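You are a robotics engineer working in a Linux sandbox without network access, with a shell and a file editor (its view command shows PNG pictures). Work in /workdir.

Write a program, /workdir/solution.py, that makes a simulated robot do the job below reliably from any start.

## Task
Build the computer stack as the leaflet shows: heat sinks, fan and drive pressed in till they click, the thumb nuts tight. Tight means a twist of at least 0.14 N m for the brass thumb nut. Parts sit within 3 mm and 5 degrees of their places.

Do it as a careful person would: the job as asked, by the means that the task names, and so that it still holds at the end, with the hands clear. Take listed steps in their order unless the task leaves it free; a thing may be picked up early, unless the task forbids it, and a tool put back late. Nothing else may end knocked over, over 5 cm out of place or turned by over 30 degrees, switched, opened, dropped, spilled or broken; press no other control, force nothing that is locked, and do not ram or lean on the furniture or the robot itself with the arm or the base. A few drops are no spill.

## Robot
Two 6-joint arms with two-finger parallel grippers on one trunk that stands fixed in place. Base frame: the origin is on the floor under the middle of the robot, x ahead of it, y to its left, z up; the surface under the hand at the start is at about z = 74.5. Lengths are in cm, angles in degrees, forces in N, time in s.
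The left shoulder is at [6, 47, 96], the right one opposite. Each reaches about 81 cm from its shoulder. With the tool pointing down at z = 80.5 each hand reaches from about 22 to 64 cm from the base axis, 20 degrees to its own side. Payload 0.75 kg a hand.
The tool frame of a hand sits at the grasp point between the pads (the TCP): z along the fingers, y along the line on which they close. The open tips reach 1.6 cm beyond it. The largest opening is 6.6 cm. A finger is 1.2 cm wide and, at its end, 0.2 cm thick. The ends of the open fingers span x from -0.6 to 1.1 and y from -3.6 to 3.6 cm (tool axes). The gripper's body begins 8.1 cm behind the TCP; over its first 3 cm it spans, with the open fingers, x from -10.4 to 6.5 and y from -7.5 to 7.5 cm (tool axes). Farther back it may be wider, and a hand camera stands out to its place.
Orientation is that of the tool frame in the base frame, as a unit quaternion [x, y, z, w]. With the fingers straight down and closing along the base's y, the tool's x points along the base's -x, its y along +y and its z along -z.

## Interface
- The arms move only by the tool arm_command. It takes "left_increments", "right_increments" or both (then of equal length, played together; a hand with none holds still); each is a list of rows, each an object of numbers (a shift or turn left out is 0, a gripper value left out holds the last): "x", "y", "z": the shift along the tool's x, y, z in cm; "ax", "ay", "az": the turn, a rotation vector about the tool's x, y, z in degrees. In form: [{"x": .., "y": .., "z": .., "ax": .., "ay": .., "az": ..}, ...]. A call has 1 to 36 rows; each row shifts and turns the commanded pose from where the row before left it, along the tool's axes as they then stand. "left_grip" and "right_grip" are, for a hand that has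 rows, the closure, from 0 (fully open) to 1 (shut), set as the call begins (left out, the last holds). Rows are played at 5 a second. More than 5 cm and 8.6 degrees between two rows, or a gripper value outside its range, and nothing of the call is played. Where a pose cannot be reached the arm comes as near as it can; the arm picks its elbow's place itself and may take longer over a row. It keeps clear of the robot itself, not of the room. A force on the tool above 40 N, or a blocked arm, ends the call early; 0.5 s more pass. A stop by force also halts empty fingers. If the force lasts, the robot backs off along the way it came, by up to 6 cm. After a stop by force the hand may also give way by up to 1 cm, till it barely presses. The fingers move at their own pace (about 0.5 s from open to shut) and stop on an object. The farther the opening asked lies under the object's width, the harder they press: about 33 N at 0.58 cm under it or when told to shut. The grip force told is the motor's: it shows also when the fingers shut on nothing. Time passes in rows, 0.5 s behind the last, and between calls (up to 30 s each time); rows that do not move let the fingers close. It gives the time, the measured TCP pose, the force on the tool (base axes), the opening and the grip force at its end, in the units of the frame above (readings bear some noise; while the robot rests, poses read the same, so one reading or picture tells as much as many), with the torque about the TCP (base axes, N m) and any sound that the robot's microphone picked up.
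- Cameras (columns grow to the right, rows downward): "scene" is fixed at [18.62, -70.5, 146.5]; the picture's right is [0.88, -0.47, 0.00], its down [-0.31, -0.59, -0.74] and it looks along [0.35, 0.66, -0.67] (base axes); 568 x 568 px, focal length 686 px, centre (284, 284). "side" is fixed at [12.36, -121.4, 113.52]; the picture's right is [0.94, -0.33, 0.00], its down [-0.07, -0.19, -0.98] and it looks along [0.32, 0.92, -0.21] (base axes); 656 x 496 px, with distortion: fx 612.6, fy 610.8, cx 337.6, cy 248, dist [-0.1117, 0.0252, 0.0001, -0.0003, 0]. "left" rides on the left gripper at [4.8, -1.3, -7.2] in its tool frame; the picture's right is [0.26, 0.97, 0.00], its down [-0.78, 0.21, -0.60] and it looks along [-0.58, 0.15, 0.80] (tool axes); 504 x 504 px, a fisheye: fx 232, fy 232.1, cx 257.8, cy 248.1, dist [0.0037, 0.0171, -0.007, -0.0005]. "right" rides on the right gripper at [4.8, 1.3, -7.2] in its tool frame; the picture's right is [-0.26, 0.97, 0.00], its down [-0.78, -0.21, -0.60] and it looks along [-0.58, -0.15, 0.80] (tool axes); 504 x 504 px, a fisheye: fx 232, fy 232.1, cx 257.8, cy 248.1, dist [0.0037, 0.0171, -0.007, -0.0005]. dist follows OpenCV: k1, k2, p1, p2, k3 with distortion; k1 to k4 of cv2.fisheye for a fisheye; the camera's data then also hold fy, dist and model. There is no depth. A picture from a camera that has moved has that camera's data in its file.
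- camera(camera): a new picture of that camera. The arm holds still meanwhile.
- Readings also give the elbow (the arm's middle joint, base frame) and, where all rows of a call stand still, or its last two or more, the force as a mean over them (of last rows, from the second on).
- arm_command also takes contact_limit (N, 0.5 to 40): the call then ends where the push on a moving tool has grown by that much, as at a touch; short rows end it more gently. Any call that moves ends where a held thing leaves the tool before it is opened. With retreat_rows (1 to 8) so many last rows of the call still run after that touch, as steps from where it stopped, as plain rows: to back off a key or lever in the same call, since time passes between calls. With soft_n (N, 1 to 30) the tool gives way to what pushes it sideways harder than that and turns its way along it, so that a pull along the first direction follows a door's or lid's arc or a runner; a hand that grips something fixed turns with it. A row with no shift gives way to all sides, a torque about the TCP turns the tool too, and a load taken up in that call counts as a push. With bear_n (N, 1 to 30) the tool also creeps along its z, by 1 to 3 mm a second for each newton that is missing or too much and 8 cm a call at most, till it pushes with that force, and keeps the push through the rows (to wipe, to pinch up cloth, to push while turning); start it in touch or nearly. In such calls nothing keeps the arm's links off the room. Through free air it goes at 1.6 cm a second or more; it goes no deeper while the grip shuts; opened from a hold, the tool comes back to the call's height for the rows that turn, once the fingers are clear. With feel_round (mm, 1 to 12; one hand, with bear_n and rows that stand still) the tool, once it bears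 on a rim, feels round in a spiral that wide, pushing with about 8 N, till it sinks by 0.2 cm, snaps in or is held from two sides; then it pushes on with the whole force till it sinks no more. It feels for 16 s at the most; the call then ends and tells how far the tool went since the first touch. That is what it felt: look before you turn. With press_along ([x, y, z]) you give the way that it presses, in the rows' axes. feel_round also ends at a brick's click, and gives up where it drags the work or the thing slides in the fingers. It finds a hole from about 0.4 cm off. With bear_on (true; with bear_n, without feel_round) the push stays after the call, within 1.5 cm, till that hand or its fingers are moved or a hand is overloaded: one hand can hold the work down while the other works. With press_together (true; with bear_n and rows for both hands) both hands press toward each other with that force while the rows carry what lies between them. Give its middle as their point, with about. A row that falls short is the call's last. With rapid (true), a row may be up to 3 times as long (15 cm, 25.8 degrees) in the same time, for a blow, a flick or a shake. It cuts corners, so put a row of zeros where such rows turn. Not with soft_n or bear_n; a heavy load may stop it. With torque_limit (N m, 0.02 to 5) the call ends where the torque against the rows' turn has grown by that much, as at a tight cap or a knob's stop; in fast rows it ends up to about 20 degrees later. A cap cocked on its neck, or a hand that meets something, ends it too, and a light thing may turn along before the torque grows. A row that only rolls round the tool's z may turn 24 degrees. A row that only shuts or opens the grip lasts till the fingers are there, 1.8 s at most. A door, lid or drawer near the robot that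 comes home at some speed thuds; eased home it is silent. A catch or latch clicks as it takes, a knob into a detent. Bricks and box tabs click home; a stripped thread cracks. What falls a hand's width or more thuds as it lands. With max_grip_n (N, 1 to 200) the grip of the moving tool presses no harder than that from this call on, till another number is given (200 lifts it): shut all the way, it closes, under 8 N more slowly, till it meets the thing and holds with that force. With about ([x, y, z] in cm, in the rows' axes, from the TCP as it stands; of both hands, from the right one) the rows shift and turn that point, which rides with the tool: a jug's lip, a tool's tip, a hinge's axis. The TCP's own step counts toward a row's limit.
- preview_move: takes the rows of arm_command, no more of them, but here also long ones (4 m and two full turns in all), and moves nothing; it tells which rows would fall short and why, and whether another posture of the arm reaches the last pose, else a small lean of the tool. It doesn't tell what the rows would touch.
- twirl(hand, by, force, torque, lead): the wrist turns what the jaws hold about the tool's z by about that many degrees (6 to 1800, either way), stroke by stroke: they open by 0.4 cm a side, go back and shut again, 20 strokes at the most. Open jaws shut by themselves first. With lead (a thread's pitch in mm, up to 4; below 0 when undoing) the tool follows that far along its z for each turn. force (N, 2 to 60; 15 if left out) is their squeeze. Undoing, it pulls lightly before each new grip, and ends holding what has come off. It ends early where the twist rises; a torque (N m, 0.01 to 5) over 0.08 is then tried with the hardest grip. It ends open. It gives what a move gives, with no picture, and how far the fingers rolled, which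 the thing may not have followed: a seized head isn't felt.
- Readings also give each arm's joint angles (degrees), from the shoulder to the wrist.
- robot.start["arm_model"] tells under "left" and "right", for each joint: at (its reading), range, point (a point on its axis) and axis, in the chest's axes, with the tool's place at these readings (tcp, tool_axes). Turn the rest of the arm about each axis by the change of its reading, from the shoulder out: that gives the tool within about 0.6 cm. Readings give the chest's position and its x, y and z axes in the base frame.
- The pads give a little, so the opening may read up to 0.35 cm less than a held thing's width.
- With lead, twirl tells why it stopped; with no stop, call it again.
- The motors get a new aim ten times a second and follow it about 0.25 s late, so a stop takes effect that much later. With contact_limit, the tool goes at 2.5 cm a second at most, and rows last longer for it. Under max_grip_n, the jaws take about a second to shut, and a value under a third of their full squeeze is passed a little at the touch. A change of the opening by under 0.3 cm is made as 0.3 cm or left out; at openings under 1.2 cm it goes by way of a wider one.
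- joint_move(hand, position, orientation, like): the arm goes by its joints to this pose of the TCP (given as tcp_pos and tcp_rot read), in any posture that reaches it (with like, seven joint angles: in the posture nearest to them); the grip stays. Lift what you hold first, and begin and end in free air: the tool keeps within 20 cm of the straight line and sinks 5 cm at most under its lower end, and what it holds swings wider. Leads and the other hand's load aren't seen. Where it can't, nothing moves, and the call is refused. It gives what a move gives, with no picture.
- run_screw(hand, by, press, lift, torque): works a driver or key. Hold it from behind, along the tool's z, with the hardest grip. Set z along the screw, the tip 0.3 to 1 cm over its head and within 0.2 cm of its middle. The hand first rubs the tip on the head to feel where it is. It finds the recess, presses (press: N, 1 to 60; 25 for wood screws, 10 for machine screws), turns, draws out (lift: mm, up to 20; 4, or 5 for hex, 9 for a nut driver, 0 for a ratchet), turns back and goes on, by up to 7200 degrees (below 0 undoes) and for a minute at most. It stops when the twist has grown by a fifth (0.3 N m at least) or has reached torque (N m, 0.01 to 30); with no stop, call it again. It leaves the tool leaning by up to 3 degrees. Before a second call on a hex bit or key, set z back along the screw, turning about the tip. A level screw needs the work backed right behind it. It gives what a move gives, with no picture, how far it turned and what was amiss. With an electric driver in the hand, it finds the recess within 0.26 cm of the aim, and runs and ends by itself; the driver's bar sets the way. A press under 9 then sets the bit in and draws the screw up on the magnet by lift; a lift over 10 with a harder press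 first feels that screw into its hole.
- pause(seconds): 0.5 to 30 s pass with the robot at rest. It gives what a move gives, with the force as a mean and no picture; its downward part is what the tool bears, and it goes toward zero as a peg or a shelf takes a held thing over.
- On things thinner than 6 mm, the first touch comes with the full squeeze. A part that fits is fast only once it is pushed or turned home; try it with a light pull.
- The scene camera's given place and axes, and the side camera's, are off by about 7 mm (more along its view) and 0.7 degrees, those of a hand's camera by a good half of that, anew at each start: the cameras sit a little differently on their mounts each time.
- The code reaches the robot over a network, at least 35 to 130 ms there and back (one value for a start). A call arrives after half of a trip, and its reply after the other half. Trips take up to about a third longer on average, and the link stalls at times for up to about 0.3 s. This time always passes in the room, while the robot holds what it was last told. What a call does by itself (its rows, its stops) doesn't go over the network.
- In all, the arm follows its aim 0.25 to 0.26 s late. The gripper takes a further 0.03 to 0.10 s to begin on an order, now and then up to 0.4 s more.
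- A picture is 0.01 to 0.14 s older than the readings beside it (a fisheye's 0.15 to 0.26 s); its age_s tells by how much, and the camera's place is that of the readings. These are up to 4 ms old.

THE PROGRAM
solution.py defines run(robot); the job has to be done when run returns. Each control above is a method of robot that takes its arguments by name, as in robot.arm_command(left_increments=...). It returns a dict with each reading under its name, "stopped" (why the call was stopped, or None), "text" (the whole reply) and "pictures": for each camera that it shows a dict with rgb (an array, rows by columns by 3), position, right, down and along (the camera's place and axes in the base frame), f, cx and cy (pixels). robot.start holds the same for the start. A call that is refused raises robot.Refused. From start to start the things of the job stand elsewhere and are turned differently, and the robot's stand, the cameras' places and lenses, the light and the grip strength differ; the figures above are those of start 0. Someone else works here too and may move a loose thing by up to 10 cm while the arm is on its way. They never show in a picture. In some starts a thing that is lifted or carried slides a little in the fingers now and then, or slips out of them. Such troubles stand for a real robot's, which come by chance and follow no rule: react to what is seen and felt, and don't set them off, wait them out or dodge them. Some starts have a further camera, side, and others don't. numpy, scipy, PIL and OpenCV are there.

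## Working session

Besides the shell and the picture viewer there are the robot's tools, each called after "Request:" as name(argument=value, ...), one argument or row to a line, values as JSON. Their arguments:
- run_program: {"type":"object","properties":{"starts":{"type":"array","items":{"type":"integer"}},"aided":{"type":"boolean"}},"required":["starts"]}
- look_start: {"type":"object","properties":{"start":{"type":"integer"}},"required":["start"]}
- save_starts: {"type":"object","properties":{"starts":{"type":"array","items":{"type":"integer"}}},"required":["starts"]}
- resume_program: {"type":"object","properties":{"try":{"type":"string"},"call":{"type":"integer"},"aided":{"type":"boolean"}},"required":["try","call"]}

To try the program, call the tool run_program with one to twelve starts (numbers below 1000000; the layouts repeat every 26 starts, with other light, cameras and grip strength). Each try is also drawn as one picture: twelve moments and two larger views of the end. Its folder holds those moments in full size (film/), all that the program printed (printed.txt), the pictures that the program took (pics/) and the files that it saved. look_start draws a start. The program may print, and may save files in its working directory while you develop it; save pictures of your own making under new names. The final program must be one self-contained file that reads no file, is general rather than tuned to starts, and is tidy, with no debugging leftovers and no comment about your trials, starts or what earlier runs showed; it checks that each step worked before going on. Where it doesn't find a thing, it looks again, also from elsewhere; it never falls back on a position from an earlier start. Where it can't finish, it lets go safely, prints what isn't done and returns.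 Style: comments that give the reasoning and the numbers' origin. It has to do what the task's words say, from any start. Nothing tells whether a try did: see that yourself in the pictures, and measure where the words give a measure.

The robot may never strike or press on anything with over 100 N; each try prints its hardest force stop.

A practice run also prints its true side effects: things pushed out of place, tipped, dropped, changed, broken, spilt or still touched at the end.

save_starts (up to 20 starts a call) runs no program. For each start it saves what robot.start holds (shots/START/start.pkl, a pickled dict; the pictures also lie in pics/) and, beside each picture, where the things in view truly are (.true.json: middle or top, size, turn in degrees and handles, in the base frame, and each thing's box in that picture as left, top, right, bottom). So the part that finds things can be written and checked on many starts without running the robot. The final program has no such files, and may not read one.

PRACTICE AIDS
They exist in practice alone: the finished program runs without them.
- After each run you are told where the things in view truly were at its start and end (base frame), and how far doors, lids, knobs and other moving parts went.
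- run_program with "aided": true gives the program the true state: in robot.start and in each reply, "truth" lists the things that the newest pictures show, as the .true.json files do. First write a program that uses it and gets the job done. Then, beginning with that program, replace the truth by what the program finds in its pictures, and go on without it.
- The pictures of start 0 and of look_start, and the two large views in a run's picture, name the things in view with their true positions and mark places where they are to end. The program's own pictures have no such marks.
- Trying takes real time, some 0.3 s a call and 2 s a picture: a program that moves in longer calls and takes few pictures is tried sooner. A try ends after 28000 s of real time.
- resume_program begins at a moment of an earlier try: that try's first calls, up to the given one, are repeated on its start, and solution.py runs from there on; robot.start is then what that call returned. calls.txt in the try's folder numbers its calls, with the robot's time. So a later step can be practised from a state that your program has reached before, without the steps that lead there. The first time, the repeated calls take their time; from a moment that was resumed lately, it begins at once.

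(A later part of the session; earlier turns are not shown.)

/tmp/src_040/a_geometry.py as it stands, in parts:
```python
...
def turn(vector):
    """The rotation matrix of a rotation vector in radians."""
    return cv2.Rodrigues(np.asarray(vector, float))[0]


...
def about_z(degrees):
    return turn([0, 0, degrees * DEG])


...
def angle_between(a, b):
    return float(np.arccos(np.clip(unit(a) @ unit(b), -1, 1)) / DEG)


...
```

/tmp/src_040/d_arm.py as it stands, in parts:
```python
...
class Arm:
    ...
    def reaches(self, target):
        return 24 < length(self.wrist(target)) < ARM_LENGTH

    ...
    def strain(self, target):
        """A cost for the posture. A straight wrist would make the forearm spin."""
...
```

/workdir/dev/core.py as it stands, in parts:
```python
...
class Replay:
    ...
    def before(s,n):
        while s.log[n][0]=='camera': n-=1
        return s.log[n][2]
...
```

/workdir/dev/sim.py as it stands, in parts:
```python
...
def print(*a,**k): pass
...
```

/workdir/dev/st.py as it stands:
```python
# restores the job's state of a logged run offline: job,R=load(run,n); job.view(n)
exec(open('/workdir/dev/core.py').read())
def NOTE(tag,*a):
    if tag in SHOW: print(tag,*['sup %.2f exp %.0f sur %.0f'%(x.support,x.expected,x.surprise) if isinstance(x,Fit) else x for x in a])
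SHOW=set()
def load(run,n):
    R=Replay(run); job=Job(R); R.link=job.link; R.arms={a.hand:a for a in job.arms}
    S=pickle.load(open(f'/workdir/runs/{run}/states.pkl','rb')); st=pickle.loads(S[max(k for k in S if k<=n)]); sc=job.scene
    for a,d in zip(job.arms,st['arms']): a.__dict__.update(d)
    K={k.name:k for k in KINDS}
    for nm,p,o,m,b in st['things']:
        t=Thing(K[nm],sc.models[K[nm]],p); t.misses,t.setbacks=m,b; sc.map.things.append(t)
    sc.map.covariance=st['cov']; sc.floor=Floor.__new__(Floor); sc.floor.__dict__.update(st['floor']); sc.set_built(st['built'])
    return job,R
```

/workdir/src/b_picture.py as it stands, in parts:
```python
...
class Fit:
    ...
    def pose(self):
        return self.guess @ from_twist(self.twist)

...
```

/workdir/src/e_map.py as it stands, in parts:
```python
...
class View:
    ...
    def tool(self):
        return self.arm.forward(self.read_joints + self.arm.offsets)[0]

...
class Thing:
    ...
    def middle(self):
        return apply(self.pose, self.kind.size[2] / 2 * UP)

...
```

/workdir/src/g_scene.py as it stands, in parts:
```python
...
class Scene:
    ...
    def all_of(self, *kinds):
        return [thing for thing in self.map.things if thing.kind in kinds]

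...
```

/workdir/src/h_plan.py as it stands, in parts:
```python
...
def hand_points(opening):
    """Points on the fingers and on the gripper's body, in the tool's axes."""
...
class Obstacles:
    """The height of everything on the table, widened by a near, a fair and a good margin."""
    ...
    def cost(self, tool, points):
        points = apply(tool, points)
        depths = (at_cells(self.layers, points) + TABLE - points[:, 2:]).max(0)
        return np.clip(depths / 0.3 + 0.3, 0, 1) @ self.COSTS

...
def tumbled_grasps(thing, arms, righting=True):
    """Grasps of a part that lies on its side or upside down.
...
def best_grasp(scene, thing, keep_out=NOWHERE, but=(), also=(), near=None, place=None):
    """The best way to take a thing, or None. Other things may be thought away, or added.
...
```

```bash
cd /workdir && cat src/j_job.py
```

```text
# ---------------------------------------------------------------------------
# The job
# ---------------------------------------------------------------------------

CLEAR = TABLE + OVER_POSTS + TIP + 0.7   # a height of the TCP with the fingers over the stack
ROLL_RANGE = 160                         # degrees either way, 15 short of the last joint's stops
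TIGHT = 0.14 + 0.04                      # N m: the task's twist and the wrist's friction
AMPLY_TIGHT = 0.255                      # about where the whole frame begins to turn along
NUT_OPENING = 2.9                        # leaves 0.5 cm on either side of a nut


class Job(Hands):
    """Builds the stack step by step."""

    def __init__(self, robot):
        super().__init__(robot)
        self.snaps_before, self.nut_is_down = 0, False

    def prepare(self):
        """Brings the frame within upright reach, where it shuts no far part off."""
        scene, pulls = self.scene, 0
        for _ in range(20):
            frame = self.find(FRAME)
            grasps = {thing: best_grasp(scene, thing) for thing in scene.all_of(*SMALL_PARTS)
                      if thing.misses < 2}
            lanes = NOWHERE.copy()
            for thing, grasp in grasps.items():
                freed = not grasp and best_grasp(scene, thing, but=[frame])
                if freed:
                    lanes |= lane(freed)
            pull, gaps = None, distances(lanes)
            if out_of_reach(frame.pose, self.builder) > 0 or in_lanes(frame.pose, gaps + 0.7):
                pull = plan_pull(scene, frame, gaps)
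            stack = finished_stack(pull.end if pull else frame.pose)
            first = (pull.parts if pull else []) + [
                thing for thing, grasp in grasps.items()
                if grasp and not best_grasp(scene, thing, but=[frame], also=[stack])]
            NOTE("prepare", pull and (pull.way, pull.cost), [part.kind.name for part in first], lanes.any(), out_of_reach(frame.pose, self.builder))  #DEV
            if first:
                self.relay(first[0], lanes | (distances(pull.swept if pull else NOWHERE) < 1))
            elif pull:
                self.pull(frame, pull)
                pulls += 1
                if pulls % 5 == 0:
                    # That many pulls hint at something on the map that isn't there.
                    self.survey()
            else:
                return

    def pull(self, frame, pull):
        """Pulls the frame by a post, 9 cm at the most, and looks where it has got to."""
        arm, scene, grasp = self.builder, self.scene, pull.grasp
        self.take_turn(arm)
        hold = inverse(frame.pose) @ grasp.tool
        self.travel(arm, at_height(grasp.tool, CLEAR), grasp.opening)
        self.confirm_frame(self.look(arm), frame)
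        tool = frame.pose @ hold
        self.go(arm, at_height(tool, TABLE + POST_TOP + TIP + 0.5), step=1.0, learn=0.6)
        self.go(arm, tool, step=1.5, learn=0)
        arm.grip(0)
        before = arm.tool
        if arm.opening > 0.15:
            arm.move(shift(*pull.way * min(1, 9 / length(pull.way))) @ tool, step=0.7, learn=0)
        gone = arm.tool[:3, 3] - before[:3, 3]
        self.release(arm, grasp.opening, CLEAR - tool[2, 3])
        frame.pose = pulled(frame.pose, apply(hold, (PAD_X, 0, TIP))[:2], gone * (1, 1, 0))
        scene.map.loosen(frame, spread([0.8, 0.8, 0], [0, 0, 7]))
        expected = frame.pose  #DEV
        self.confirm_frame(self.look_at(frame.middle), frame)
        NOTE("pulled", gone, to_twist(inverse(expected) @ frame.pose))  #DEV

    def confirm_frame(self, view, frame):
        if not self.scene.confirm(view, frame):
            raise Trouble("the frame isn't where it was")

    def touched(self, frame):
        """The frame stands loose, so each touch may have shifted it a little."""
        self.scene.map.loosen(frame, spread([0.12, 0.12, 0], [0, 0, 0.8]))

    def fetch(self, kind, place):
        """Gets a part into the building hand, by way of the table where need be."""
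        for _ in range(6):
            arm = self.pick(self.find(kind), place=place)
            if arm is self.builder and arm.load.sits_well:
                return
            self.set_down(arm)
        raise Trouble(f"the {kind.name} couldn't be taken upright")

    def sight(self, frame, seat):
        """Looks at the frame and the held part, and returns the tool's pose with that seated."""
        arm, view = self.builder, self.look(self.builder)
        self.scene.update(view, reach=24)
        if frame.misses or frame not in self.scene.map.things:
            raise Trouble("the frame isn't where it was")
        if not (arm.load.inspect(view) and arm.load.sits_well):
            raise Trouble(f"the {arm.load.kind.name} has slid in the fingers")
        return frame.pose @ seat @ inverse(arm.load.pose)

    def insert(self, frame, place, entry):
        """Lowers the held part into its place, and returns the tool's pose there."""
        arm, kind = self.builder, self.builder.load.kind
        option = best_seat(arm, arm.load, frame, place, Obstacles(self.scene))
        if option is None:
            raise Trouble(f"the {kind.name} can't be brought to its place as it is held")
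        NOTE("seat", kind.name, option.cost)  #DEV
        above, depth = shift(z=OVER_POSTS - place[2]), entry - place[2]
        lookout = above @ option.tool
        if kind in BOARDS:
            # A board hides what is under it, so the frame is looked at from beside it.
            lookout = min((shift(*side * lookout[:3, 1] * (1, 1, 0)) @ lookout
                           for side in (-11, 11)), key=lambda where: length(arm.wrist(where)))
        self.travel(arm, lookout)
        tool = self.sight(frame, option.seat)
        if kind is NUT:
            # It goes on with the wrist wound back, so that the first stroke is a long one.
            spin = pose(about_z(ROLL_RANGE - arm.posture(tool)[5] / DEG))
            option.seat = option.seat @ spin
            tool = frame.pose @ option.seat @ inverse(arm.load.pose)
        if kind in BOARDS or entry < POST_TOP:
            self.go(arm, above @ tool, step=2.5)
        for attempt in range(7):
            if attempt or kind not in SPACERS:
                self.go(arm, shift(z=depth + 1.0) @ tool, step=1.5, learn=0.3 * (not attempt))
                tool = self.sight(frame, option.seat)
            # After two misses the aim circles round, in case the pictures mislead.
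            aim = shift(*about_z(137 * attempt) @ (0.03 * attempt * (attempt > 1), 0, 0)) @ tool
            self.settle(arm, shift(z=depth + 0.25) @ aim, 0.07)
            if self.lower(aim, depth):
                return aim
            self.touched(frame)
        self.go(arm, shift(z=depth + 1.0) @ tool, step=1.5, learn=0)
        raise Trouble(f"the {kind.name} doesn't go into its place")

    def lower(self, tool, depth):
        """Goes down in stages, as long as the part follows. Returns whether it is down."""
        arm, kind = self.builder, self.builder.load.kind
        # The tool ends up to 0.15 cm from its aim; a part that is caught on a post or on a rim
        # holds it at least 0.25 cm higher. Parts that snap rest on their clips, 0.15 cm high
        # at the most, and a nut rests on its thread.
        stages = [(depth - 0.9, 0.28), (depth - 1.6, 0.5), (0.05, 0.5)] if depth > 2 else [
            (0, {MAIN: 0.17, PANEL: 0.17, SMALL_SINK: 0.2, NUT: 0.5}.get(kind, 0.3))]
        for height, allowed in stages:
            self.go(arm, shift(z=height) @ tool, step=0.35 if height > depth - 1 else 0.9,
                    push=5 * (not height), learn=0)
            if kind is PANEL:
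                self.wiggle(tool)
            NOTE("gap", kind.name, arm.tool[2, 3] - tool[2, 3] - height, allowed)  #DEV
            if arm.tool[2, 3] - tool[2, 3] > height + allowed:
                return False
        return True

    def wiggle(self, tool):
        """Rocks the held panel to and fro, since one end may be caught on the posts' shoulders.

        Sideways the arm gives by 0.3 cm a newton, so these are gentle nudges.
        """
        arm = self.builder
        panel, hold = shift(z=-0.15) @ tool @ arm.load.pose, inverse(arm.load.pose)
        nudges = [(2.5, 0, 0), (-2.5, 0, 0), (0, 0.5, 0), (0, -0.5, 0), (0, 0, 0.5), (0, 0, -0.5),
                  (1.5, 0, 0), (-1.5, 0, 0), (0, 0, 0)]
        self.go(arm, *[panel @ pose(about_z(yaw), (x, y, 0)) @ hold
                       for yaw, x, y in nudges for _ in range(2)], step=0.7, learn=0)

    def put_in(self, index):
        """Fetches a step's part and leaves it in its place. A nut is given its first turn."""
        arm, (kind, place, entry) = self.builder, STEPS[index]
        self.fetch(kind, place)
        frame = self.find(FRAME)
        self.take_turn(arm)
        self.snaps_before, self.nut_is_down = self.link.snaps, False
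        self.insert(frame, place, entry)
        self.touched(frame)
        self.scene.set_built(index + 1)
        if kind is NUT:
            arm.load = None
            self.stroke()
        self.release(arm, max(arm.opening + 1.0, NUT_OPENING * (kind is NUT)),
                     CLEAR - arm.tool[2, 3])
        arm.grip(FULL_OPENING)

    def check_seat(self, index):
        """Looks for a step's part in its place and returns its pose. Else it is sought again."""
        kind, place, _ = STEPS[index]
        frame = self.find(FRAME)
        for yaw in (None, 0, 120, -120):
            if yaw is None:
                view = self.look(self.builder)
                if not self.scene.confirm(view, frame):
                    continue
            else:
                view = self.look_at(frame.middle, yaw)
                self.confirm_frame(view, frame)
            in_camera, others = inverse(view.camera) @ frame.pose, frame_model()
            for other, at, _ in STEPS[:index]:
                others.include(other.model, *at, weight=0)
            fit = Fit(view.picture, slots_model() if kind is PANEL else kind.model,
                      in_camera @ shift(*place), spread(0.15, 1.5), [(others, in_camera)]).search()
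            NOTE("check", kind.name, fit)  #DEV
            if fit.support > 0.35:
                # A board that lies flat shows no corner more than 0.12 cm high.
                rise = fit.twist[2] + np.abs(fit.twist[[4, 3]]) @ kind.size[:2] / 2
                if kind in BOARDS and rise > 0.17:
                    self.take_back(index, view.camera @ fit.pose, "is caught above its place")
                # A part in its socket shows within 0.15 cm of the middle.
                if kind in SNAPPING and self.link.snaps == self.snaps_before and (
                        np.abs(fit.twist[:2]).max() > 0.22):
                    self.take_back(index, view.camera @ fit.pose, "sits on its socket's rim")
                return view.camera @ fit.pose
        self.scene.set_built(index)
        self.hints[kind] = frame.middle
        raise Trouble(f"the {kind.name} isn't in its place")

    def take_back(self, index, where, fault):
        """Counts a part that sits badly as loose again, so that it is put in anew."""
        kind = STEPS[index][0]
        self.scene.set_built(index)
        self.scene.upset.add(kind)
        self.scene.map.add(Thing(kind, kind.model, where), spread(0.1, 1))
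        raise Trouble(f"the {kind.name} {fault}")

    def press_home(self, index):
        """Presses on a part's top with the fingers' ends, ever harder, until it snaps."""
        arm, (kind, place, _), frame = self.builder, STEPS[index], self.find(FRAME)
        option = best_option(presses(arm, frame, kind, place), Obstacles(self.scene), 200)
        if option is None:
            raise Trouble(f"the {kind.name} can't be reached to press it")
        self.take_turn(arm)
        self.travel(arm, at_height(option.tool, CLEAR), option.opening)
        self.go(arm, shift(z=0.6) @ option.tool, step=1.5, learn=0.6)
        self.go(arm, shift(z=-0.2) @ option.tool, step=0.3, learn=0)
        # A snap takes up to 30 N. The reading holds 3 N of friction, and 40 N stop the arm.
        for push in range(6, 70, 5):
            done = arm.move(shift(z=-0.4) @ option.tool, step=0.3, push=push, learn=0)
            NOTE("gap", "press", arm.tool[:3, 3] - option.tool[:3, 3], push, arm.reading("force"))  #DEV
            if self.link.snaps > self.snaps_before or arm.reading("force")[2] > 34 or not done:
                break
        self.go(arm, at_height(option.tool, CLEAR), step=1.5, learn=0)
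        self.touched(frame)

    def take_nut(self, nut, offset):
        """Winds the wrist back and shuts the fingers on a nut that is on its post.

        The nut comes to lie offset cm from the wrist's axis. Returns where it is.
        """
        arm = self.builder
        arm.move(arm.tool, learn=0)
        arm.roll(arm.reading("joint angles")[-1] - ROLL_RANGE, 23, opening=NUT_OPENING)
        view = self.look(arm)
        # The last push may have turned the whole frame a little.
        fit = max((Fit(view.picture, NUT.model, inverse(view.camera) @ shift(*nut),
                       spread([doubt, doubt, 0.07], 0.5)).search() for doubt in (0.2, 0.6)),
                  key=lambda fit: fit.support)
        NOTE("check", "nut", fit)  #DEV
        # A blurred nut still has a support of 0.3, whereas an empty place has about 0.12.
        if fit.support < 0.22:
            raise Trouble("the thumb nut isn't between the fingers")
        nut = np.r_[(view.camera @ fit.pose)[:2, 3], nut[2]]
        # The fingers' ends stay midway between the panel and the nut's top.
        rotation = tool_rotation(heading(arm.tool[:3, 0]) + 180)
        tool = pose(rotation, nut + (0.55 + TIP) * UP - offset * rotation[:, 0])
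        for _ in range(4):
            if length((arm.tool - tool)[:3, 3] * (1, 1, 0.7)) < 0.11:
                break
            arm.move(tool, step=0.7, learn=0.3)
        NOTE("centred", nut, apply(inverse(arm.tool), nut))  #DEV
        arm.grip(0)
        self.check_nut_held()
        return nut

    def check_nut_held(self):
        if self.builder.opening < NUT.size[0] - 0.4:
            raise Trouble("the thumb nut slipped out of the fingers")

    def stroke(self):
        """Turns the nut as far as the wrist goes. Returns whether it ran freely all the way."""
        arm = self.builder
        done = arm.roll(arm.reading("joint angles")[-1] + ROLL_RANGE, 20, feed=0.1,
                        torque_limit=0.1)
        NOTE("gap", "roll", arm.tool[:3, 3], arm.reading("joint angles")[-1], arm.reading("wrist_torque")[2], arm.opening)  #DEV
        return done

    def wrench(self):
        """Turns on by up to 40 degrees about the pads' middle. Returns the highest twist read."""
        arm, twists = self.builder, []
        while len(twists) < 4 and max(twists, default=0) < AMPLY_TIGHT:
            arm.roll(10, 5, pivot=PAD_X)
            self.check_nut_held()
            twists.append(arm.reading("wrist_torque")[2])
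        NOTE("gap", "wrench", np.array(twists), arm.tool[:3, 3], arm.opening)  #DEV
        return max(twists)

    def turn_home(self, nut):
        """Runs a nut down in long strokes, and tightens it in short ones.

        The fingers slip on the knurl at 0.15 to 0.3 N m, by the grip's strength, so they can't
        strip the thread. Each new hold winds it a little tighter, whereas a longer slip would
        roll the nut out of them.
        """
        twists = []
        for strokes in range(20):
            if not self.nut_is_down:
                # Each stroke takes the nut 0.45 mm down the 3 mm of thread.
                rest = max(0.25 - 0.045 * strokes, 0) * UP
                nut = self.take_nut(nut + rest, 0.06) - rest
                self.nut_is_down, twists = not self.stroke(), []
                self.check_nut_held()
                continue
            nut = self.take_nut(nut, PAD_X)
            twists.append(self.wrench())
            if sum(int(twist > TIGHT) + int(twist > AMPLY_TIGHT) for twist in twists) >= 4:
                return
            self.nut_is_down = len(twists) < 2 or max(twists[-2:]) > TIGHT - 0.06
        raise Trouble("the thumb nut doesn't get tight")

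    def screw_down(self, index):
        arm, frame = self.builder, self.find(FRAME)
        nut = apply(frame.pose, STEPS[index][1])
        self.take_turn(arm)
        wound = arm.posture(pose(DOWN, nut + (0.55 + TIP) * UP))
        wound[5] = ROLL_RANGE * DEG
        tool = arm.forward(wound)[0]
        self.travel(arm, at_height(tool, CLEAR), NUT_OPENING)
        self.go(arm, shift(z=1.2) @ tool, step=1.0, learn=0.6)
        try:
            self.turn_home(nut)
        finally:
            self.release(arm, NUT_OPENING, CLEAR - arm.tool[2, 3])
            self.scene.map.loosen(frame, NUDGE)
            arm.synchronise()
            arm.grip(FULL_OPENING)

    def do_step(self, index):
        kind = STEPS[index][0]
        if self.scene.built == index:
            frame = self.find(FRAME)
            for thing in self.scene.all_of(*SMALL_PARTS):
                if weighs_on(thing, frame) and not thing.misses:
                    self.relay(thing, NOWHERE)
            if (not index or out_of_reach(frame.pose, self.builder) > 1.0
                    or not best_grasp(self.scene, self.find(kind))):
                self.prepare()
            self.put_in(index)
        self.check_seat(index)
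        if kind in SNAPPING and self.link.snaps == self.snaps_before:
            self.press_home(index)
            if self.link.snaps == self.snaps_before:
                self.take_back(index, self.check_seat(index), "didn't click")
        if kind is NUT:
            self.screw_down(index)
            self.check_seat(index)

    def empty_hands(self):
        for arm in self.arms:
            if arm.load:
                self.set_down(arm)

    def attempt(self, name, action, *arguments):
        """Tries an action with empty hands, ten times at the most. Returns whether it worked."""
        for tries in range(10):
            try:
                self.empty_hands()
                if tries % 4 == 3 and action == self.do_step:
                    # So many setbacks hint at something that is wrong on the map.
                    self.survey()
                action(*arguments)
                return True
            except Trouble as trouble:
                print(f"{name}: {trouble}")
                NOTE("trouble", str(trouble))  #DEV
        return False

    def build(self, done=0):
        ready = self.attempt("waking", self.wake) and self.attempt("looking round", self.survey)
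        self.carry_on(ready, done)  #DEV
    def carry_on(self, ready, done):  #DEV
        while ready and done < len(STEPS):
            NOTE("step", self, done)  #DEV
            ready = self.attempt(STEPS[done][0].name, self.do_step, done)
            done += ready
        NOTE("step", self, done)  #DEV
        NOTE("audit", self, done)  #DEV
        for arm in self.arms:
            self.attempt("parking", self.park, arm)
        if done < len(STEPS):
            print("not done:", ", ".join(kind.name for kind, _, _ in STEPS[done:]))


def run(robot):
    Job(robot).build()
```

```bash
cd /workdir && cat src/i_hands.py
```

```text
# ---------------------------------------------------------------------------
# Looking, taking and setting down
# ---------------------------------------------------------------------------

# Places of the TCP from which the cameras see all of the work place past the fingers:
# x, y and the lean. At 21.5 cm over the table a picture covers 28 x 55 cm.
LOOKOUTS = {
    "left": [(35, 10, 0), (35, 37, 0), (45, 34, 0), (55, 36, 10), (55, 12, 16), (44, 10, 0)],
    "right": [(35, -8, 0), (35, -26, 0), (45, -22, 0), (55, -25, 14), (53, -8, 18)]}
LOOKOUT_HEIGHT = 96.0
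PARKING = {"left": (24, 44, 100), "right": (24, -38, 100)}


class Hands:
    """The two arms, working one at a time in the scene."""

    def __init__(self, robot):
        self.link = Link(robot)
        self.arms = [Arm(self.link, hand) for hand in ("left", "right")]
        self.builder, self.active = self.arms[0], None
        self.scene = Scene(self.arms)
        self.rounds = 0
        self.hints = {}   # for a kind, the place round which a missing one should be sought

    def wake(self):
        """Finds where each camera sits by its own fingers, against the bare table."""
        for arm in self.arms:
            arm.synchronise()
            self.park(arm)
        for arm in self.arms[::-1]:
            self.take_turn(arm)
            for x, y, lean in LOOKOUTS[arm.hand]:
                self.travel(arm, pose(tool_rotation(0, lean), (x, y, LOOKOUT_HEIGHT)))
                fit = Fit(Picture(self.link.shot(arm.hand)), finger_model(arm.opening),
                          inverse(arm.mount), spread(0.45, 0.3)).search()
                NOTE("track", "fingers", fit, True)  #DEV
                if fit.support > 0.6:
                    arm.mount = inverse(fit.pose)
                    break

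    def park(self, arm):
        self.travel(arm, pose(DOWN, PARKING[arm.hand]))

    def take_turn(self, arm):
        if self.active not in (arm, None):
            self.park(self.active)
        self.active = arm

    def look(self, arm):
        return View(arm, self.link.shot(arm.hand))

    def look_at(self, place, yaw=0, height=13, beyond=2):
        """A view of a place from above, with the hand turned by yaw from its usual way."""
        arm = self.builder
        if length((place - arm.shoulder)[:2]) > UPRIGHT_REACH + 6:
            arm = min(self.arms, key=lambda arm: length(place - arm.shoulder))
        yaw += heading(place - arm.shoulder)
        self.take_turn(arm)
        self.travel(arm, pose(tool_rotation(yaw), (*place[:2], TABLE + height)
                              + about_z(yaw) @ (beyond, 0, 0)), FULL_OPENING)
        return self.look(arm)

    def search(self, place, wanted):
        """Looks round a place from up to three sides, for as long as something is wanted.

        The views slant by 22 degrees, because straight below the camera brass glares white.
        """
        views = []
        while len(views) < 3 and wanted():
            views.append(self.look_at(place, (0, 110, -110)[len(views)], height=17, beyond=-5))
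            self.scene.update(views[-1], search=True)
        return views

    def survey(self):
        """Looks over the whole work place, each time from slightly different places."""
        aside = about_z(137 * self.rounds) @ (3.0 * (self.rounds > 0), 0, 0)
        self.rounds += 1
        scene, views = self.scene, []
        for arm in sorted(self.arms, key=lambda arm: arm is not self.active):
            self.take_turn(arm)
            for x, y, lean in LOOKOUTS[arm.hand]:
                place = np.minimum((x, y, LOOKOUT_HEIGHT) + aside, (55, 99, 99))
                self.travel(arm, pose(tool_rotation(0, lean), place), FULL_OPENING)
                views.append(self.look(arm))
        scene.take_in(views)
        for patch in scene.floor.patches():
            self.search(patch, lambda: at_cells(scene.floor.heights, patch) > 0
                        and any(map(scene.lacks, SMALL_PARTS)))

    def follow_hints(self):
        """Searches round the places where things have gone missing."""
        scene = self.scene
        if scene.frame_is_lost():
            self.hints[FRAME] = scene.frame_was
        while self.hints:
            kind, place = self.hints.popitem()
            views = self.search(place, lambda: scene.lacks(kind))
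            if kind in SMALL_PARTS and kind in scene.upset and scene.lacks(kind):
                scene.rummage(kind, views, place)

    def find(self, kind):
        """A loose thing of this kind, the one that is taken most easily."""
        def effort(thing):
            grasp = best_grasp(self.scene, thing) if kind.count > 1 else None
            return 10 * (thing.misses + thing.setbacks) + (grasp.cost if grasp else 100)

        self.follow_hints()
        for _ in range(3):
            things = [thing for thing in self.scene.all_of(kind) if thing.misses < 2]
            if things:
                return min(things, key=effort)
            self.scene.upset.add(kind)
            self.survey()
            for host in self.scene.all_of(FRAME, *BOARDS):
                self.hints[kind] = host.middle
                self.follow_hints()
        raise Trouble(f"no {kind.name} can be seen")

    def travel(self, arm, target, opening=None):
        """Goes up as far as needed, across and down. A load is kept, and carried low."""
        start, opening = arm.tool, None if arm.load else opening
        if self.scene.floor is None:
            height = LOOKOUT_HEIGHT - 1
        else:
            obstacles = Obstacles(self.scene)
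            points = np.vstack([hand_points(arm.opening), hand_points(opening or arm.opening),
                                load_points(arm.load)])
            # A spacer that someone has moved, or a frame gone missing, may stand anywhere.
            unseen = (FRAME if self.scene.lacks(FRAME) else LONG_SPACER).size[2] + 0.5
            tools = [start] + [arm.forward(joints)[0] for _, joints
                               in arm.path(arm.joints, arm.within_reach(target), 1.5)]
            height = max(max(obstacles.safe_height(tool, points),
                             TABLE + unseen - (points @ tool[2, :3]).min()) for tool in tools)
        stops = [at_height(where, height) for where in (start, target)
                 if where[2, 3] < height - 0.2]
        if opening and opening > arm.opening + 0.3 and start[2, 3] < height - 0.2:
            self.go(arm, stops.pop(0))
        self.go(arm, *stops, target, opening=opening)

    def go(self, arm, *targets, **how):
        """A move that must neither be stopped nor lose the load."""
        done = arm.move(*targets, **how)
        if arm.load and arm.opening < arm.load.width - 0.5:
            kind, arm.load = arm.load.kind, None
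            self.hints[kind] = arm.tool[:3, 3]
            self.scene.upset.add(kind)
            self.recover(arm)
            raise Trouble(f"the {kind.name} slipped out of the fingers")
        if not done:
            self.recover(arm)
            raise Trouble("the arm was stopped")

    def recover(self, arm):
        """Rises straight up after a stop."""
        arm.move(shift(z=max(87 - arm.tool[2, 3], 1)) @ arm.tool, step=2.0, learn=0)
        arm.synchronise()

    def settle(self, arm, target, tolerance):
        """Comes down to a target in free air until the tool stands closely over it."""
        corners = np.vstack([(PAD_X, 0, TIP), load_points(arm.load)])
        for tries, above in enumerate((0.3, 0, 0, 0, 0)):
            self.go(arm, shift(z=above) @ target, step=1.0, learn=0.6)
            misses = apply(arm.tool, corners) - apply(target, corners)
            if not above and np.linalg.norm(misses[:, :2], axis=1).max() < tolerance:
                break
        NOTE("settle", tries, np.linalg.norm(misses[:, :2], axis=1).max(), misses[0])  #DEV

    def plan_grasp(self, thing, keep_out, place=None, near=None):
        """The best grasp. Where there is none, a neighbour that is in the way is moved first."""
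        scene = self.scene
        grasp = best_grasp(scene, thing, keep_out, near=near, place=place)
        if grasp:
            return grasp
        thing.setbacks += 1
        for other in sorted(scene.all_of(MAIN, *SMALL_PARTS),
                            key=lambda other: length(other.middle - thing.middle))[:5]:
            freed = other is not thing and best_grasp(scene, thing, but=[other], place=place)
            if freed and best_grasp(scene, other):
                self.relay(other, keep_out | lane(freed))
                raise Trouble(f"the {other.kind.name} was in the way")
        raise Trouble(f"the {thing.kind.name} can't be reached")

    def approach(self, thing, keep_out, place):
        """Hovers over a thing and looks at it closely. Returns the grasp."""
        scene = self.scene
        if thing.kind in SMALL_PARTS:
            # Only views from several sides tell whether it stands on the table or higher.
            self.search(thing.middle, lambda: thing in scene.map.things
                        and scene.map.height_doubt(thing) > 0.1)
        grasp = self.plan_grasp(thing, keep_out, place)
        for _ in range(3):
            arm, planned = grasp.arm, grasp.tool
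            self.take_turn(arm)
            hover = Obstacles(scene).safe_height(planned, hand_points(FULL_OPENING))
            self.travel(arm, at_height(planned, max(hover, planned[2, 3] + 3)), FULL_OPENING)
            if not scene.confirm(self.look(arm), thing):
                self.hints[thing.kind] = thing.middle
                raise Trouble(f"the {thing.kind.name} isn't where it was")
            # The same grasp is kept if it is nearly as good, as it was just measured in it.
            grasp = self.plan_grasp(thing, keep_out, place, near=planned)
            if grasp.arm is arm and turn_between(planned, grasp.tool) < 20:
                return grasp
        raise Trouble(f"no grasp of the {thing.kind.name} holds good on a closer look")

    def pick(self, thing, keep_out=NOWHERE, place=None):
        """Takes a thing and lifts it clear. Returns the arm that holds it."""
        grasp, kind = self.approach(thing, keep_out, place), thing.kind
        arm, up = grasp.arm, thing.pose[:3, 2] if kind in BOARDS else UP
        thing.tried.append(grasp.tool)
        NOTE("grasp", arm.hand, kind.name, thing.middle, grasp.cost, angle_between(grasp.tool[:3, 2], -UP))  #DEV
        if kind in (ADDON, PANEL):
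            self.settle(arm, shift(*up * 1.05) @ grasp.tool, 0.1)
        else:
            top = kind.size[2] - GRIP_HEIGHT[kind] if thing.upright else thing.height / 2 + 0.3
            over = shift(*up * (top + 0.4)) @ grasp.tool
            self.go(arm, at_height(over, arm.tool[2, 3]), opening=grasp.opening, learn=0.6)
            self.go(arm, over, step=1.5, learn=0.6)
        # Friction may hold the arm 0.6 cm short. If it stays high, a finger stands on the thing.
        # Fingers that are to skim the table are lowered until they touch it.
        for lower in (0, 0.2, 0.4)[int(tip_height(grasp.tool, grasp.opening) < 0.12):]:
            self.go(arm, shift(z=-lower) @ grasp.tool, step=0.6, learn=0)
            down = arm.tool[2, 3] - grasp.tool[2, 3] < 0.2
            if down:
                break
        before = arm.tool  #DEV
        if down:
            arm.grip(0)
        NOTE("closed", arm.opening, grasp.width, to_twist(inverse(before) @ arm.tool), down)  #DEV
        if not (down and 0.5 * grasp.width < arm.opening < grasp.width + 0.5):
            arm.grip(grasp.opening)
            thing.setbacks += 1
            self.scene.upset.add(kind)
            self.recover(arm)
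            raise Trouble(f"the fingers missed the {kind.name}")
        self.scene.map.remove(thing)
        arm.load = Load(thing, inverse(arm.tool) @ thing.pose, arm.opening)
        self.go(arm, shift(z=2.5) @ grasp.tool, step=1.2, learn=0)
        arm.load.inspect(self.look(arm))
        if kind is MAIN:
            # It may have been leaning on a part, and hiding it.
            self.hints |= {other: thing.middle for other in SMALL_PARTS if self.scene.lacks(other)}
        return arm

    def release(self, arm, opening, rise):
        """Takes the load off the arm's springs, opens the fingers and rises."""
        arm.move(arm.tool, learn=0)
        arm.load, where = None, arm.tool
        arm.grip(min(opening, FULL_OPENING))
        arm.move(shift(z=rise) @ where, step=1.5, learn=0)

    def resting_place(self, arm, keep_out):
        """The best place for the held thing, or None if it has to go back where it came from."""
        if self.scene.frame_is_lost():
            self.follow_hints()
            self.take_turn(arm)
        # A long board is taken much better from the rack than from the bare table.
        if arm.load.kind in (ADDON, PANEL):
            return None
        return best_resting_place(self.scene, arm, keep_out) or best_resting_place(self.scene, arm)

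    def set_down(self, arm, keep_out=NOWHERE):
        """Sets the held thing on free table where the building arm can take it."""
        scene, load, seen = self.scene, arm.load, None
        self.take_turn(arm)
        for _ in range(3):
            spot = self.resting_place(arm, keep_out)
            tool = spot.tool if spot else load.origin.pose @ inverse(load.pose)
            place = tool @ load.pose
            if seen is not None and length((place - seen)[:3, 3]) < 3:
                break
            self.travel(arm, shift(z=3.6) @ tool)
            view, seen = self.look(arm), place
            load.inspect(view)
            scene.update(view, search=True, reach=24)
        NOTE("rest", arm.hand, load.kind.name, place[:3, 3], spot and spot.cost)  #DEV
        self.travel(arm, shift(z=3.6) @ tool)
        self.go(arm, shift(z=0.6) @ tool, step=1.5, learn=0.6)
        self.go(arm, shift(z=-0.05) @ tool, step=0.3, learn=0)
        if arm.tool[2, 3] > tool[2, 3] + 0.5:
            scene.floor.block(place[:3, 3])
            self.recover(arm)
            raise Trouble(f"the {load.kind.name} doesn't come down on the table")
        moved = (arm.tool @ load.pose - place)[:3, 3]
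        self.release(arm, arm.opening + PLAY, 3.5)
        if spot:
            scene.map.add(Thing(load.kind, load.model, shift(*moved[:2]) @ place),
                          spread([0.4, 0.4, 0.02], [0.2, 0.2, 6]))
        else:
            scene.map.add(load.origin, spread([0.4, 0.4, 0.1], [1, 1, 4]))

    def relay(self, thing, keep_out):
        self.set_down(self.pick(thing, keep_out), keep_out)
        if thing.kind is MAIN:
            # Only now does it show what the board was resting on.
            self.scene.update(self.look_at(thing.middle), search=True)
```

```bash
cd /workdir && grep -nE " (grasp|rest|trouble|DROP|TRUTH|step|closed|load) " runs/042_start140/notes.txt | awk -F: '{print $2}' | awk '$1>270 && $1<420' | cut -c1-170 | head -50
```

```text
272 t525 TRUTH [([50.6, 47.4, 76.5], 0)]
275 t529 trouble the add-on board slipped out of the fingers
279 t540 grasp left add-on board [50.54 47.78 76.6 ] 9.01 0.63
283 t546 closed 5.78 5.90 [-0.    0.02  0.03][-0. -0.  0.] True
285 t548 load add-on board sup 0.72 exp 418 sur 1 [-0.04  0.01  0.03][-0.1 -0.   0.5] [-2.65 -0.01  1.07]
287 t552 load add-on board sup 0.69 exp 418 sur 0 [ 0.   -0.01  0.01][-0.1 -0.  -0. ] [-2.65 -0.01  1.07]
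290 t556 load add-on board sup 0.72 exp 399 sur 25 [-0.08  0.01  0.07][ 0.1  4.5 -0.3] [-2.63  0.01  1.35]
300 t568 step 8
302 t575 grasp left fan [39.11 20.39 75.08] 0.04 0.07
306 t581 closed 3.88 4.00 [-0.04 -0.08  0.01][ 0.2 -0.1 -0.1] True
308 t582 load fan sup 0.84 exp 80 sur 0 [-0.01  0.01 -0.01][-0.1 -0.2  0.3] [0.44 0.01 2.2 ]
309 t586 DROP fan frame [50.14 30.11 83.22]
313 t589 TRUTH [([57.2, 29.3, 75.1], 180)]
316 t592 trouble the fan slipped out of the fingers
320 t601 grasp left fan [57.3  29.72 75.1 ] 35.31 5.00
324 t608 closed 3.88 4.00 [ 0.   -0.    0.08][ 0.   0.2 -0. ] True
326 t609 load fan sup 0.64 exp 73 sur 1 [ 0.01  0.01 -0.05][-0.2  0.2  0.2] [0.38 0.01 0.68]
328 t612 load fan sup 0.93 exp 73 sur 0 [-0. -0. -0.][0.  0.3 0. ] [0.38 0.01 0.67]
328 t612 rest left fan [58.  29.5 75.7] 0.08
336 t622 grasp left fan [57.98 29.47 75.1 ] 35.29 5.00
340 t630 closed 3.88 4.00 [-0.07  0.12  0.02][-0.4 -0.2 -0.1] True
342 t631 load fan sup 0.90 exp 74 sur 2 [-0.01  0.01 -0.09][-0.2  0.  -0.3] [0.44 0.01 0.93]
344 t633 load fan sup 0.93 exp 73 sur 0 [-0. -0. -0.][0.  0.2 0. ] [0.44 0.01 0.93]
344 t633 rest left fan [58.  29.5 75.7] 0.08
352 t644 grasp left fan [58.23 29.38 75.1 ] 35.30 5.00
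356 t651 closed 3.88 4.00 [-0.09  0.21  0.04][-0.8  0.1  0.1] True
358 t653 load fan sup 0.89 exp 72 sur 2 [-0.06  0.01 -0.08][-0.5  0.1 -0.2] [0.51 0.01 0.79]
360 t654 load fan sup 0.92 exp 73 sur 0 [-0.01 -0.   -0.  ][-0.2  0.3 -0.1] [0.5  0.01 0.78]
360 t654 rest left fan [58.  29.5 75.7] 0.08
368 t665 grasp left fan [58.2  29.34 75.1 ] 35.29 5.00
372 t672 closed 3.88 4.00 [0.04 0.1  0.04][-0.2  0.1 -0.4] True
374 t674 load fan sup 0.89 exp 73 sur 3 [ 0.06  0.01 -0.08][-0.4  0.4 -0.1] [0.39 0.02 0.81]
376 t676 load fan sup 0.92 exp 73 sur 0 [-0. -0. -0.][-0.   0.2 -0. ] [0.39 0.02 0.8 ]
376 t676 rest left fan [58.  29.5 75.7] 0.07
384 t687 grasp left fan [58.   29.57 75.1 ] 35.30 5.00
388 t694 closed 3.88 4.00 [ 0.01  0.08 -0.02][-0.3  0.3  0. ] True
390 t696 load fan sup 0.90 exp 74 sur 2 [-0.01  0.01 -0.09][-0.4  0.4 -0.2] [0.35 0.02 0.75]
392 t697 load fan sup 0.92 exp 74 sur 0 [-0.01 -0.   -0.  ][-0.1  0.2 -0. ] [0.35 0.02 0.75]
392 t697 rest left fan [58.  29.5 75.7] 0.07
400 t709 grasp left fan [58.65 29.37 75.1 ] 35.29 5.00
404 t716 closed 3.88 4.00 [-0.01 -0.03  0.08][0.1 0.  0. ] True
406 t718 load fan sup 0.89 exp 74 sur 1 [-0.    0.02 -0.07][-0.1  0.2 -0.2] [0.46 0.02 0.94]
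408 t720 load fan sup 0.93 exp 74 sur 0 [-0.  0. -0.][ 0.1  0.1 -0. ] [0.46 0.02 0.93]
408 t720 rest left fan [58.  29.5 75.7] 0.08
414 t730 trouble the fan couldn't be taken upright
416 t731 grasp left fan [58.01 29.5  75.1 ] 35.30 5.00
```

```bash
cd /workdir && cat src/d_arm.py
```

```text
# ---------------------------------------------------------------------------
# The arms
# ---------------------------------------------------------------------------

TABLE = 74.5
DOWN = np.diag([-1.0, 1.0, -1.0])
REAL_JOINTS = [0, 1, 3, 4, 5, 6]   # the readings list a third joint that is fixed
HAND_LENGTH = 20.0                 # from the wrist's centre to the TCP
ARM_LENGTH = 59.3                  # to the wrist's centre, with the elbow still bent by 24 degrees

# Measured on the arm: how far each joint trails its command while it moves, how far
# gravity bends it per cm of lever, and how stiff it is (N cm per radian).
TRAIL = np.array([0.12, 0.78, 0.45, 0.15, 0.23, 0.2]) * DEG
SAG = np.array([0, 0.022, 0.014, 0, 0, 0]) * DEG
STIFFNESS = np.array([117, 630, 540, 30, 100, 30]) / DEG


def tool_rotation(yaw, lean=0.0, side=0.0):
    """Fingers down and turned by yaw. lean swings their tips away from the camera's side."""
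    return about_z(yaw) @ turn((0, -lean * DEG, 0)) @ turn((side * DEG, 0, 0)) @ DOWN


def at_height(where, z):
    return shift(z=z - where[2, 3]) @ where


class Trouble(Exception):
    """A step didn't work out, and may be tried again."""


class Link:
    """The connection to the robot. It keeps the newest readings and counts the snaps heard."""

    def __init__(self, robot):
        self.robot, self.start, self.readings = robot, robot.start, robot.start
        self.snaps = 0

    def call(self, name, **arguments):
        try:
            self.readings = getattr(self.robot, name)(**arguments)
        except self.robot.Refused as refusal:
            raise Trouble(f"the robot refused: {refusal}") from refusal
        self.snaps += any(sound in self.readings.get("heard", "") for sound in ("snap", "click"))
        NOTE("call", name, self.readings)  #DEV
        return self.readings

    def shot(self, camera):
        return self.robot.camera(camera=camera)["pictures"][camera]


class Arm:
    """One arm, steered in true poses.

    The true joint angles differ from their readings by constant offsets, which
    the map estimates from the pictures, along with the camera's mount.
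    """

    def __init__(self, link, hand):
        self.link, self.hand = link, hand
        model, chest = link.start["arm_model"][hand], link.start["chest position"]
        self.home = np.array(model["at"])[REAL_JOINTS] * DEG
        self.limits = np.array(model["range"])[REAL_JOINTS] * DEG
        self.points = np.array(model["point"])[REAL_JOINTS] + chest
        self.axes = unit(np.array(model["axis"])[REAL_JOINTS])
        self.home_tool = squared_up(pose(np.array(model["tool_axes"]).T,
                                         np.add(model["tcp"], chest)))
        self.shoulder = self.points[1]
        self.offsets = np.zeros(6)
        self.mount = inverse(self.read_pose()) @ Picture(link.start["pictures"][hand]).told
        self.command = self.read_pose()
        self.bias = np.zeros(6)
        self.load = None   # the thing in the fingers, with its pose in the tool's axes
        self.tint = None   # the table's colour as this arm's camera shows it

    def reading(self, name):
        return self.link.readings[f"{self.hand}_{name}"]

    def read_pose(self):
        return pose(Rotation.from_quat(self.reading("tcp_rot")).as_matrix(),
                    self.reading("tcp_pos"))

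    def forward(self, joints):
        """The tool's pose at these joint angles, and its 6 x 6 Jacobian."""
        moved, axes, points = np.eye(4), [], []
        for axis, point, angle in zip(self.axes, self.points, joints - self.home):
            axes.append(moved[:3, :3] @ axis)
            points.append(moved[:3, :3] @ point + moved[:3, 3])
            rotation = turn(axis * angle)
            moved = moved @ pose(rotation, point - rotation @ point)
        tool = moved @ self.home_tool
        return tool, np.c_[np.cross(axes, tool[:3, 3] - points), axes].T

    def solve(self, target, joints):
        """The joint angles nearest to the given ones that reach the target."""
        scale = np.repeat([1.0, HAND_LENGTH], 3)
        for _ in range(40):
            tool, jacobian = self.forward(joints)
            miss = scale * np.r_[target[:3, 3] - tool[:3, 3],
                                 turn_vector(target[:3, :3] @ tool[:3, :3].T)]
            if length(miss) < 1e-3:
                break
            jacobian = jacobian * scale[:, None]
            step = np.linalg.solve(jacobian.T @ jacobian + 0.05 * np.eye(6), jacobian.T @ miss)
            joints = joints + step * min(1, 0.35 / np.abs(step).max())
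            joints[2] = max(joints[2], 8 * DEG)
        return joints

    def posture(self, target):
        """The joint angles for a target, with the elbow up and the roll within its range."""
        toward = heading(target[:3, 3] - self.shoulder)
        joints = np.array([toward * self.axes[0, 2], 45, 55, 0, 70, 0]) * DEG
        tool, jacobian = self.forward(joints)
        aligned = swing(target[:3, 2], tool[:3, 2]) @ target[:3, :3]
        joints[5] = turn_vector(aligned @ tool[:3, :3].T) @ jacobian[3:, 5]
        joints = self.solve(target, joints)
        joints[5] = wrap(joints[5], 2 * np.pi)
        return joints

    def wrist(self, target):
        """The wrist's centre, from the shoulder, with the tool at the target."""
        return target[:3, 3] - HAND_LENGTH * target[:3, 2] - self.shoulder

    def reaches(self, target):
        return 24 < length(self.wrist(target)) < ARM_LENGTH

    def within_reach(self, target):
        """The target, drawn toward the shoulder at its own height if it is too far."""
        wrist = self.wrist(target)
        room = np.sqrt((ARM_LENGTH + 0.4) ** 2 - wrist[2] ** 2)
        return shift(*wrist[:2] * min(0, room / length(wrist[:2]) - 1)) @ target

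    def strain(self, target):
        """A cost for the posture. A straight wrist would make the forearm spin."""
        joints = self.posture(target)
        margins = np.minimum(joints - self.limits[:, 0], self.limits[:, 1] - joints) / DEG
        # The shoulder needs nearly all of its range for the farthest parts.
        if margins[1] < 0.5 or margins[5] < 10 or joints[4] < 12 * DEG or abs(joints[3]) > 95 * DEG:
            return np.inf
        return (abs(joints[3]) + 0.3 * abs(joints[5] - self.joints[5])) / 2 + (
            max(4 - margins[1], 0) + max(25 - joints[4] / DEG, 0) / 4)

    @property
    def joints(self):
        """The true joint angles. The pose's reading refines theirs, which are rounded."""
        joints = np.array(self.reading("joint angles"))[REAL_JOINTS] * DEG
        tool, jacobian = self.forward(joints)
        miss, slopes = self.read_pose()[:3, 3] - tool[:3, 3], jacobian[:3]
        fine = slopes.T @ np.linalg.solve(slopes @ slopes.T + 100 * np.eye(3), miss)
        return joints + fine + self.offsets

    @property
    def tool(self):
        return self.forward(self.joints)[0]

    @property
    def opening(self):
        return self.reading("grip_width")

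    def _aim(self, joints, direction, push):
        """The pose to command so that joints moving in this direction arrive and push."""
        jacobian = self.forward(joints)[1]
        lead = TRAIL * direction + SAG * jacobian[2] + self.bias
        return self.forward(joints - self.offsets + lead + push @ jacobian[:3] / STIFFNESS)[0]

    def _rows(self, aims):
        """Rows within the robot's limits (5 cm, 8.6 degrees) that pass through the aims."""
        rows = []
        for aim in aims:
            way = aim[:3, 3] - self.command[:3, 3]
            spin = turn_vector(self.command[:3, :3].T @ aim[:3, :3])
            count = int(max(length(way) / 4.9, length(spin) / (8.4 * DEG))) + 1
            for k in range(count):
                step = (self.command[:3, :3] @ turn(spin * k / count)).T @ way
                values = np.r_[step, spin / DEG] / count
                rows.append(dict(zip(("x", "y", "z", "ax", "ay", "az"), map(float, values))))
            self.command = aim
        return rows

    def _play(self, rows, opening=None, **settings):
        if opening is not None:
            settings[f"{self.hand}_grip"] = float(np.clip(1 - opening / FULL_OPENING, 0, 1))
        for first in range(0, len(rows), 36):
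            part = {f"{self.hand}_increments": rows[first:first + 36]}
            if self.link.call("arm_command", **part, **settings)["stopped"]:
                self.guess_command()
                return False
        return True

    def path(self, joints, target, step):
        """Joint angles along a straight line, at most step cm apart and ever closer at its end."""
        place, last = self.forward(joints)[0][:3, 3], self.posture(target)
        spin = np.abs(last - joints)[[0, 3, 5]].sum()
        count = int(1.5 * max(length(target[:3, 3] - place) / step, spin / (8 * DEG))) + 1
        for share in 1 - (1 - np.arange(1, count + 1) / count) ** 1.5:
            between = joints + share * (last - joints)
            passing = pose(self.forward(between)[0][:3, :3],
                           place + share * (target[:3, 3] - place))
            yield share, self.solve(self.within_reach(passing), between)

    def move(self, *targets, step=4.0, opening=None, push=0.0, learn=0.3):
        """Goes straight from target to target, and at the last pushes down with push N.

        Returns whether the robot played it all. What the joints miss at the end
        goes into the bias with the share learn, which must be 0 in touch.
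        """
        joints, aims = self.joints, []
        for target in targets:
            first = joints
            path = list(self.path(first, self.within_reach(target), step))
            for (share, following), (before, _) in zip(path, [(0, None)] + path):
                direction = np.tanh((following - joints) / (share - before) / (0.2 * DEG))
                joints = following
                force = push * share * (target is targets[-1])
                aims.append(self._aim(joints, direction, -UP * force))
        done = self._play(self._rows(aims) + [{"x": 0.0}], opening)
        NOTE("joints", self.hand, joints, self.joints, direction, self.forward(joints)[1][2], self.bias, push, learn, done)  #DEV
        if done and learn and length((self.forward(joints)[0] - self.tool)[:3, 3]) > 1.3:
            # Friction leaves 0.7 cm at the most, so the robot has cut the way short.
            self.guess_command()
            done = False
        if done:
            self.bias += learn * np.clip(joints - self.joints, -DEG, DEG)
        NOTE("move", self.hand, self.tool[:3, 3] - targets[-1][:3, 3], push, self.reading("force"), self.opening)  #DEV
        return done

    def grip(self, opening):
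        self._play([{"x": 0.0}], opening)

    def roll(self, degrees, step, opening=None, feed=0.0, pivot=0.0, **settings):
        """Turns about the tool's axis, or about one pivot cm along its x from it.

        Without a pivot only the last joint moves. Returns whether it got there.
        """
        count = int(np.ceil(abs(degrees) / step)) or 1
        self.command = self.command @ pose(about_z(degrees), (pivot, 0, feed)) @ shift(-pivot)
        rows = [{"az": float(degrees / count), "z": feed / count}] * count
        if pivot:
            settings["about"] = [pivot, 0.0, 0.0]
        # The fingers get 0.6 s to open first.
        return self._play([{"x": 0.0}] * 3 * (opening is not None) + rows, opening, **settings)

    def guess_command(self):
        """Takes the commanded pose for the one that would hold the arm where it is."""
        self.command = self._aim(self.joints, 0, np.zeros(3))

    def synchronise(self):
        """Makes the commanded pose known again. To be used in free air."""
        self.bias = np.zeros(6)
        self.guess_command()
        self.link.call("joint_move", hand=self.hand,
                       position=[float(value) for value in self.command[:3, 3]],
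                       orientation=[float(value) for value in
                                    Rotation.from_matrix(self.command[:3, :3]).as_quat()])
```

```bash
cd /workdir && cat > /tmp/t.py <<'E'
exec(open('/workdir/dev/st.py').read())
job,R=load('042_start140',330)
sc=job.scene; job.link.readings=R.before(334)
fan=sc.all_of(FAN)[0]; print(fan.pose)
fan.pose=pose(about_z(20)@turn((np.pi,0,0)),(58,29.5,75.7))
print(fan.middle,fan.upright,fan.lying,fan.height)
for t in sc.map.things: print(t.kind.name,t.middle.round(1))
ob=Obstacles(sc,(fan,))
for o in tumbled_grasps(fan,sc.map.arms):
    r=o.arm.reaches(o.tool)
    if r: print(o.arm.hand,round(o.cost,1),ob.cost(o.tool,hand_points(o.opening)),o.arm.strain(o.tool),angle_between(o.tool[:3,2],-UP))
g=best_grasp(sc,fan); print(g.cost)
g=best_grasp(sc,fan,place=STEPS[8][1]); print(g.cost)
E
python /tmp/t.py 2>&1 | head -60
```

```text
[[ 0.11 -0.99 -0.   39.11]
 [ 0.99  0.11  0.   20.39]
 [-0.   -0.    1.   74.48]
 [ 0.    0.    0.    1.  ]]
[58.  29.5 75.1] False False 1.2
fan [58.  29.5 75.1]
drive [38.3 31.2 75.1]
short spacer [59.6  5.1 75.6]
short spacer [31.  18.9 75.6]
short spacer [26.8 18.6 75.6]
thumb nut [46.9  5.6 75.1]
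thumb nut [56.1 14.2 75.1]
thumb nut [50.2 -3.1 75.1]
frame [47.2 29.  78.2]
top panel [47.1 52.8 76. ]
short spacer [52.1 -8.1 75.6]
thumb nut [28.1 13.4 75.1]
left 10.6 45.5 1.347262772233608 53.000000000086345
left 9.8 45.5 0.8438219740545116 37.000000000152085
left 9.8 45.5 0.5619267281790878 37.000000000152085
left 10.6 45.5 0.8282992995668561 53.00000000008635
35.46695625668972
35.46695625668972
```

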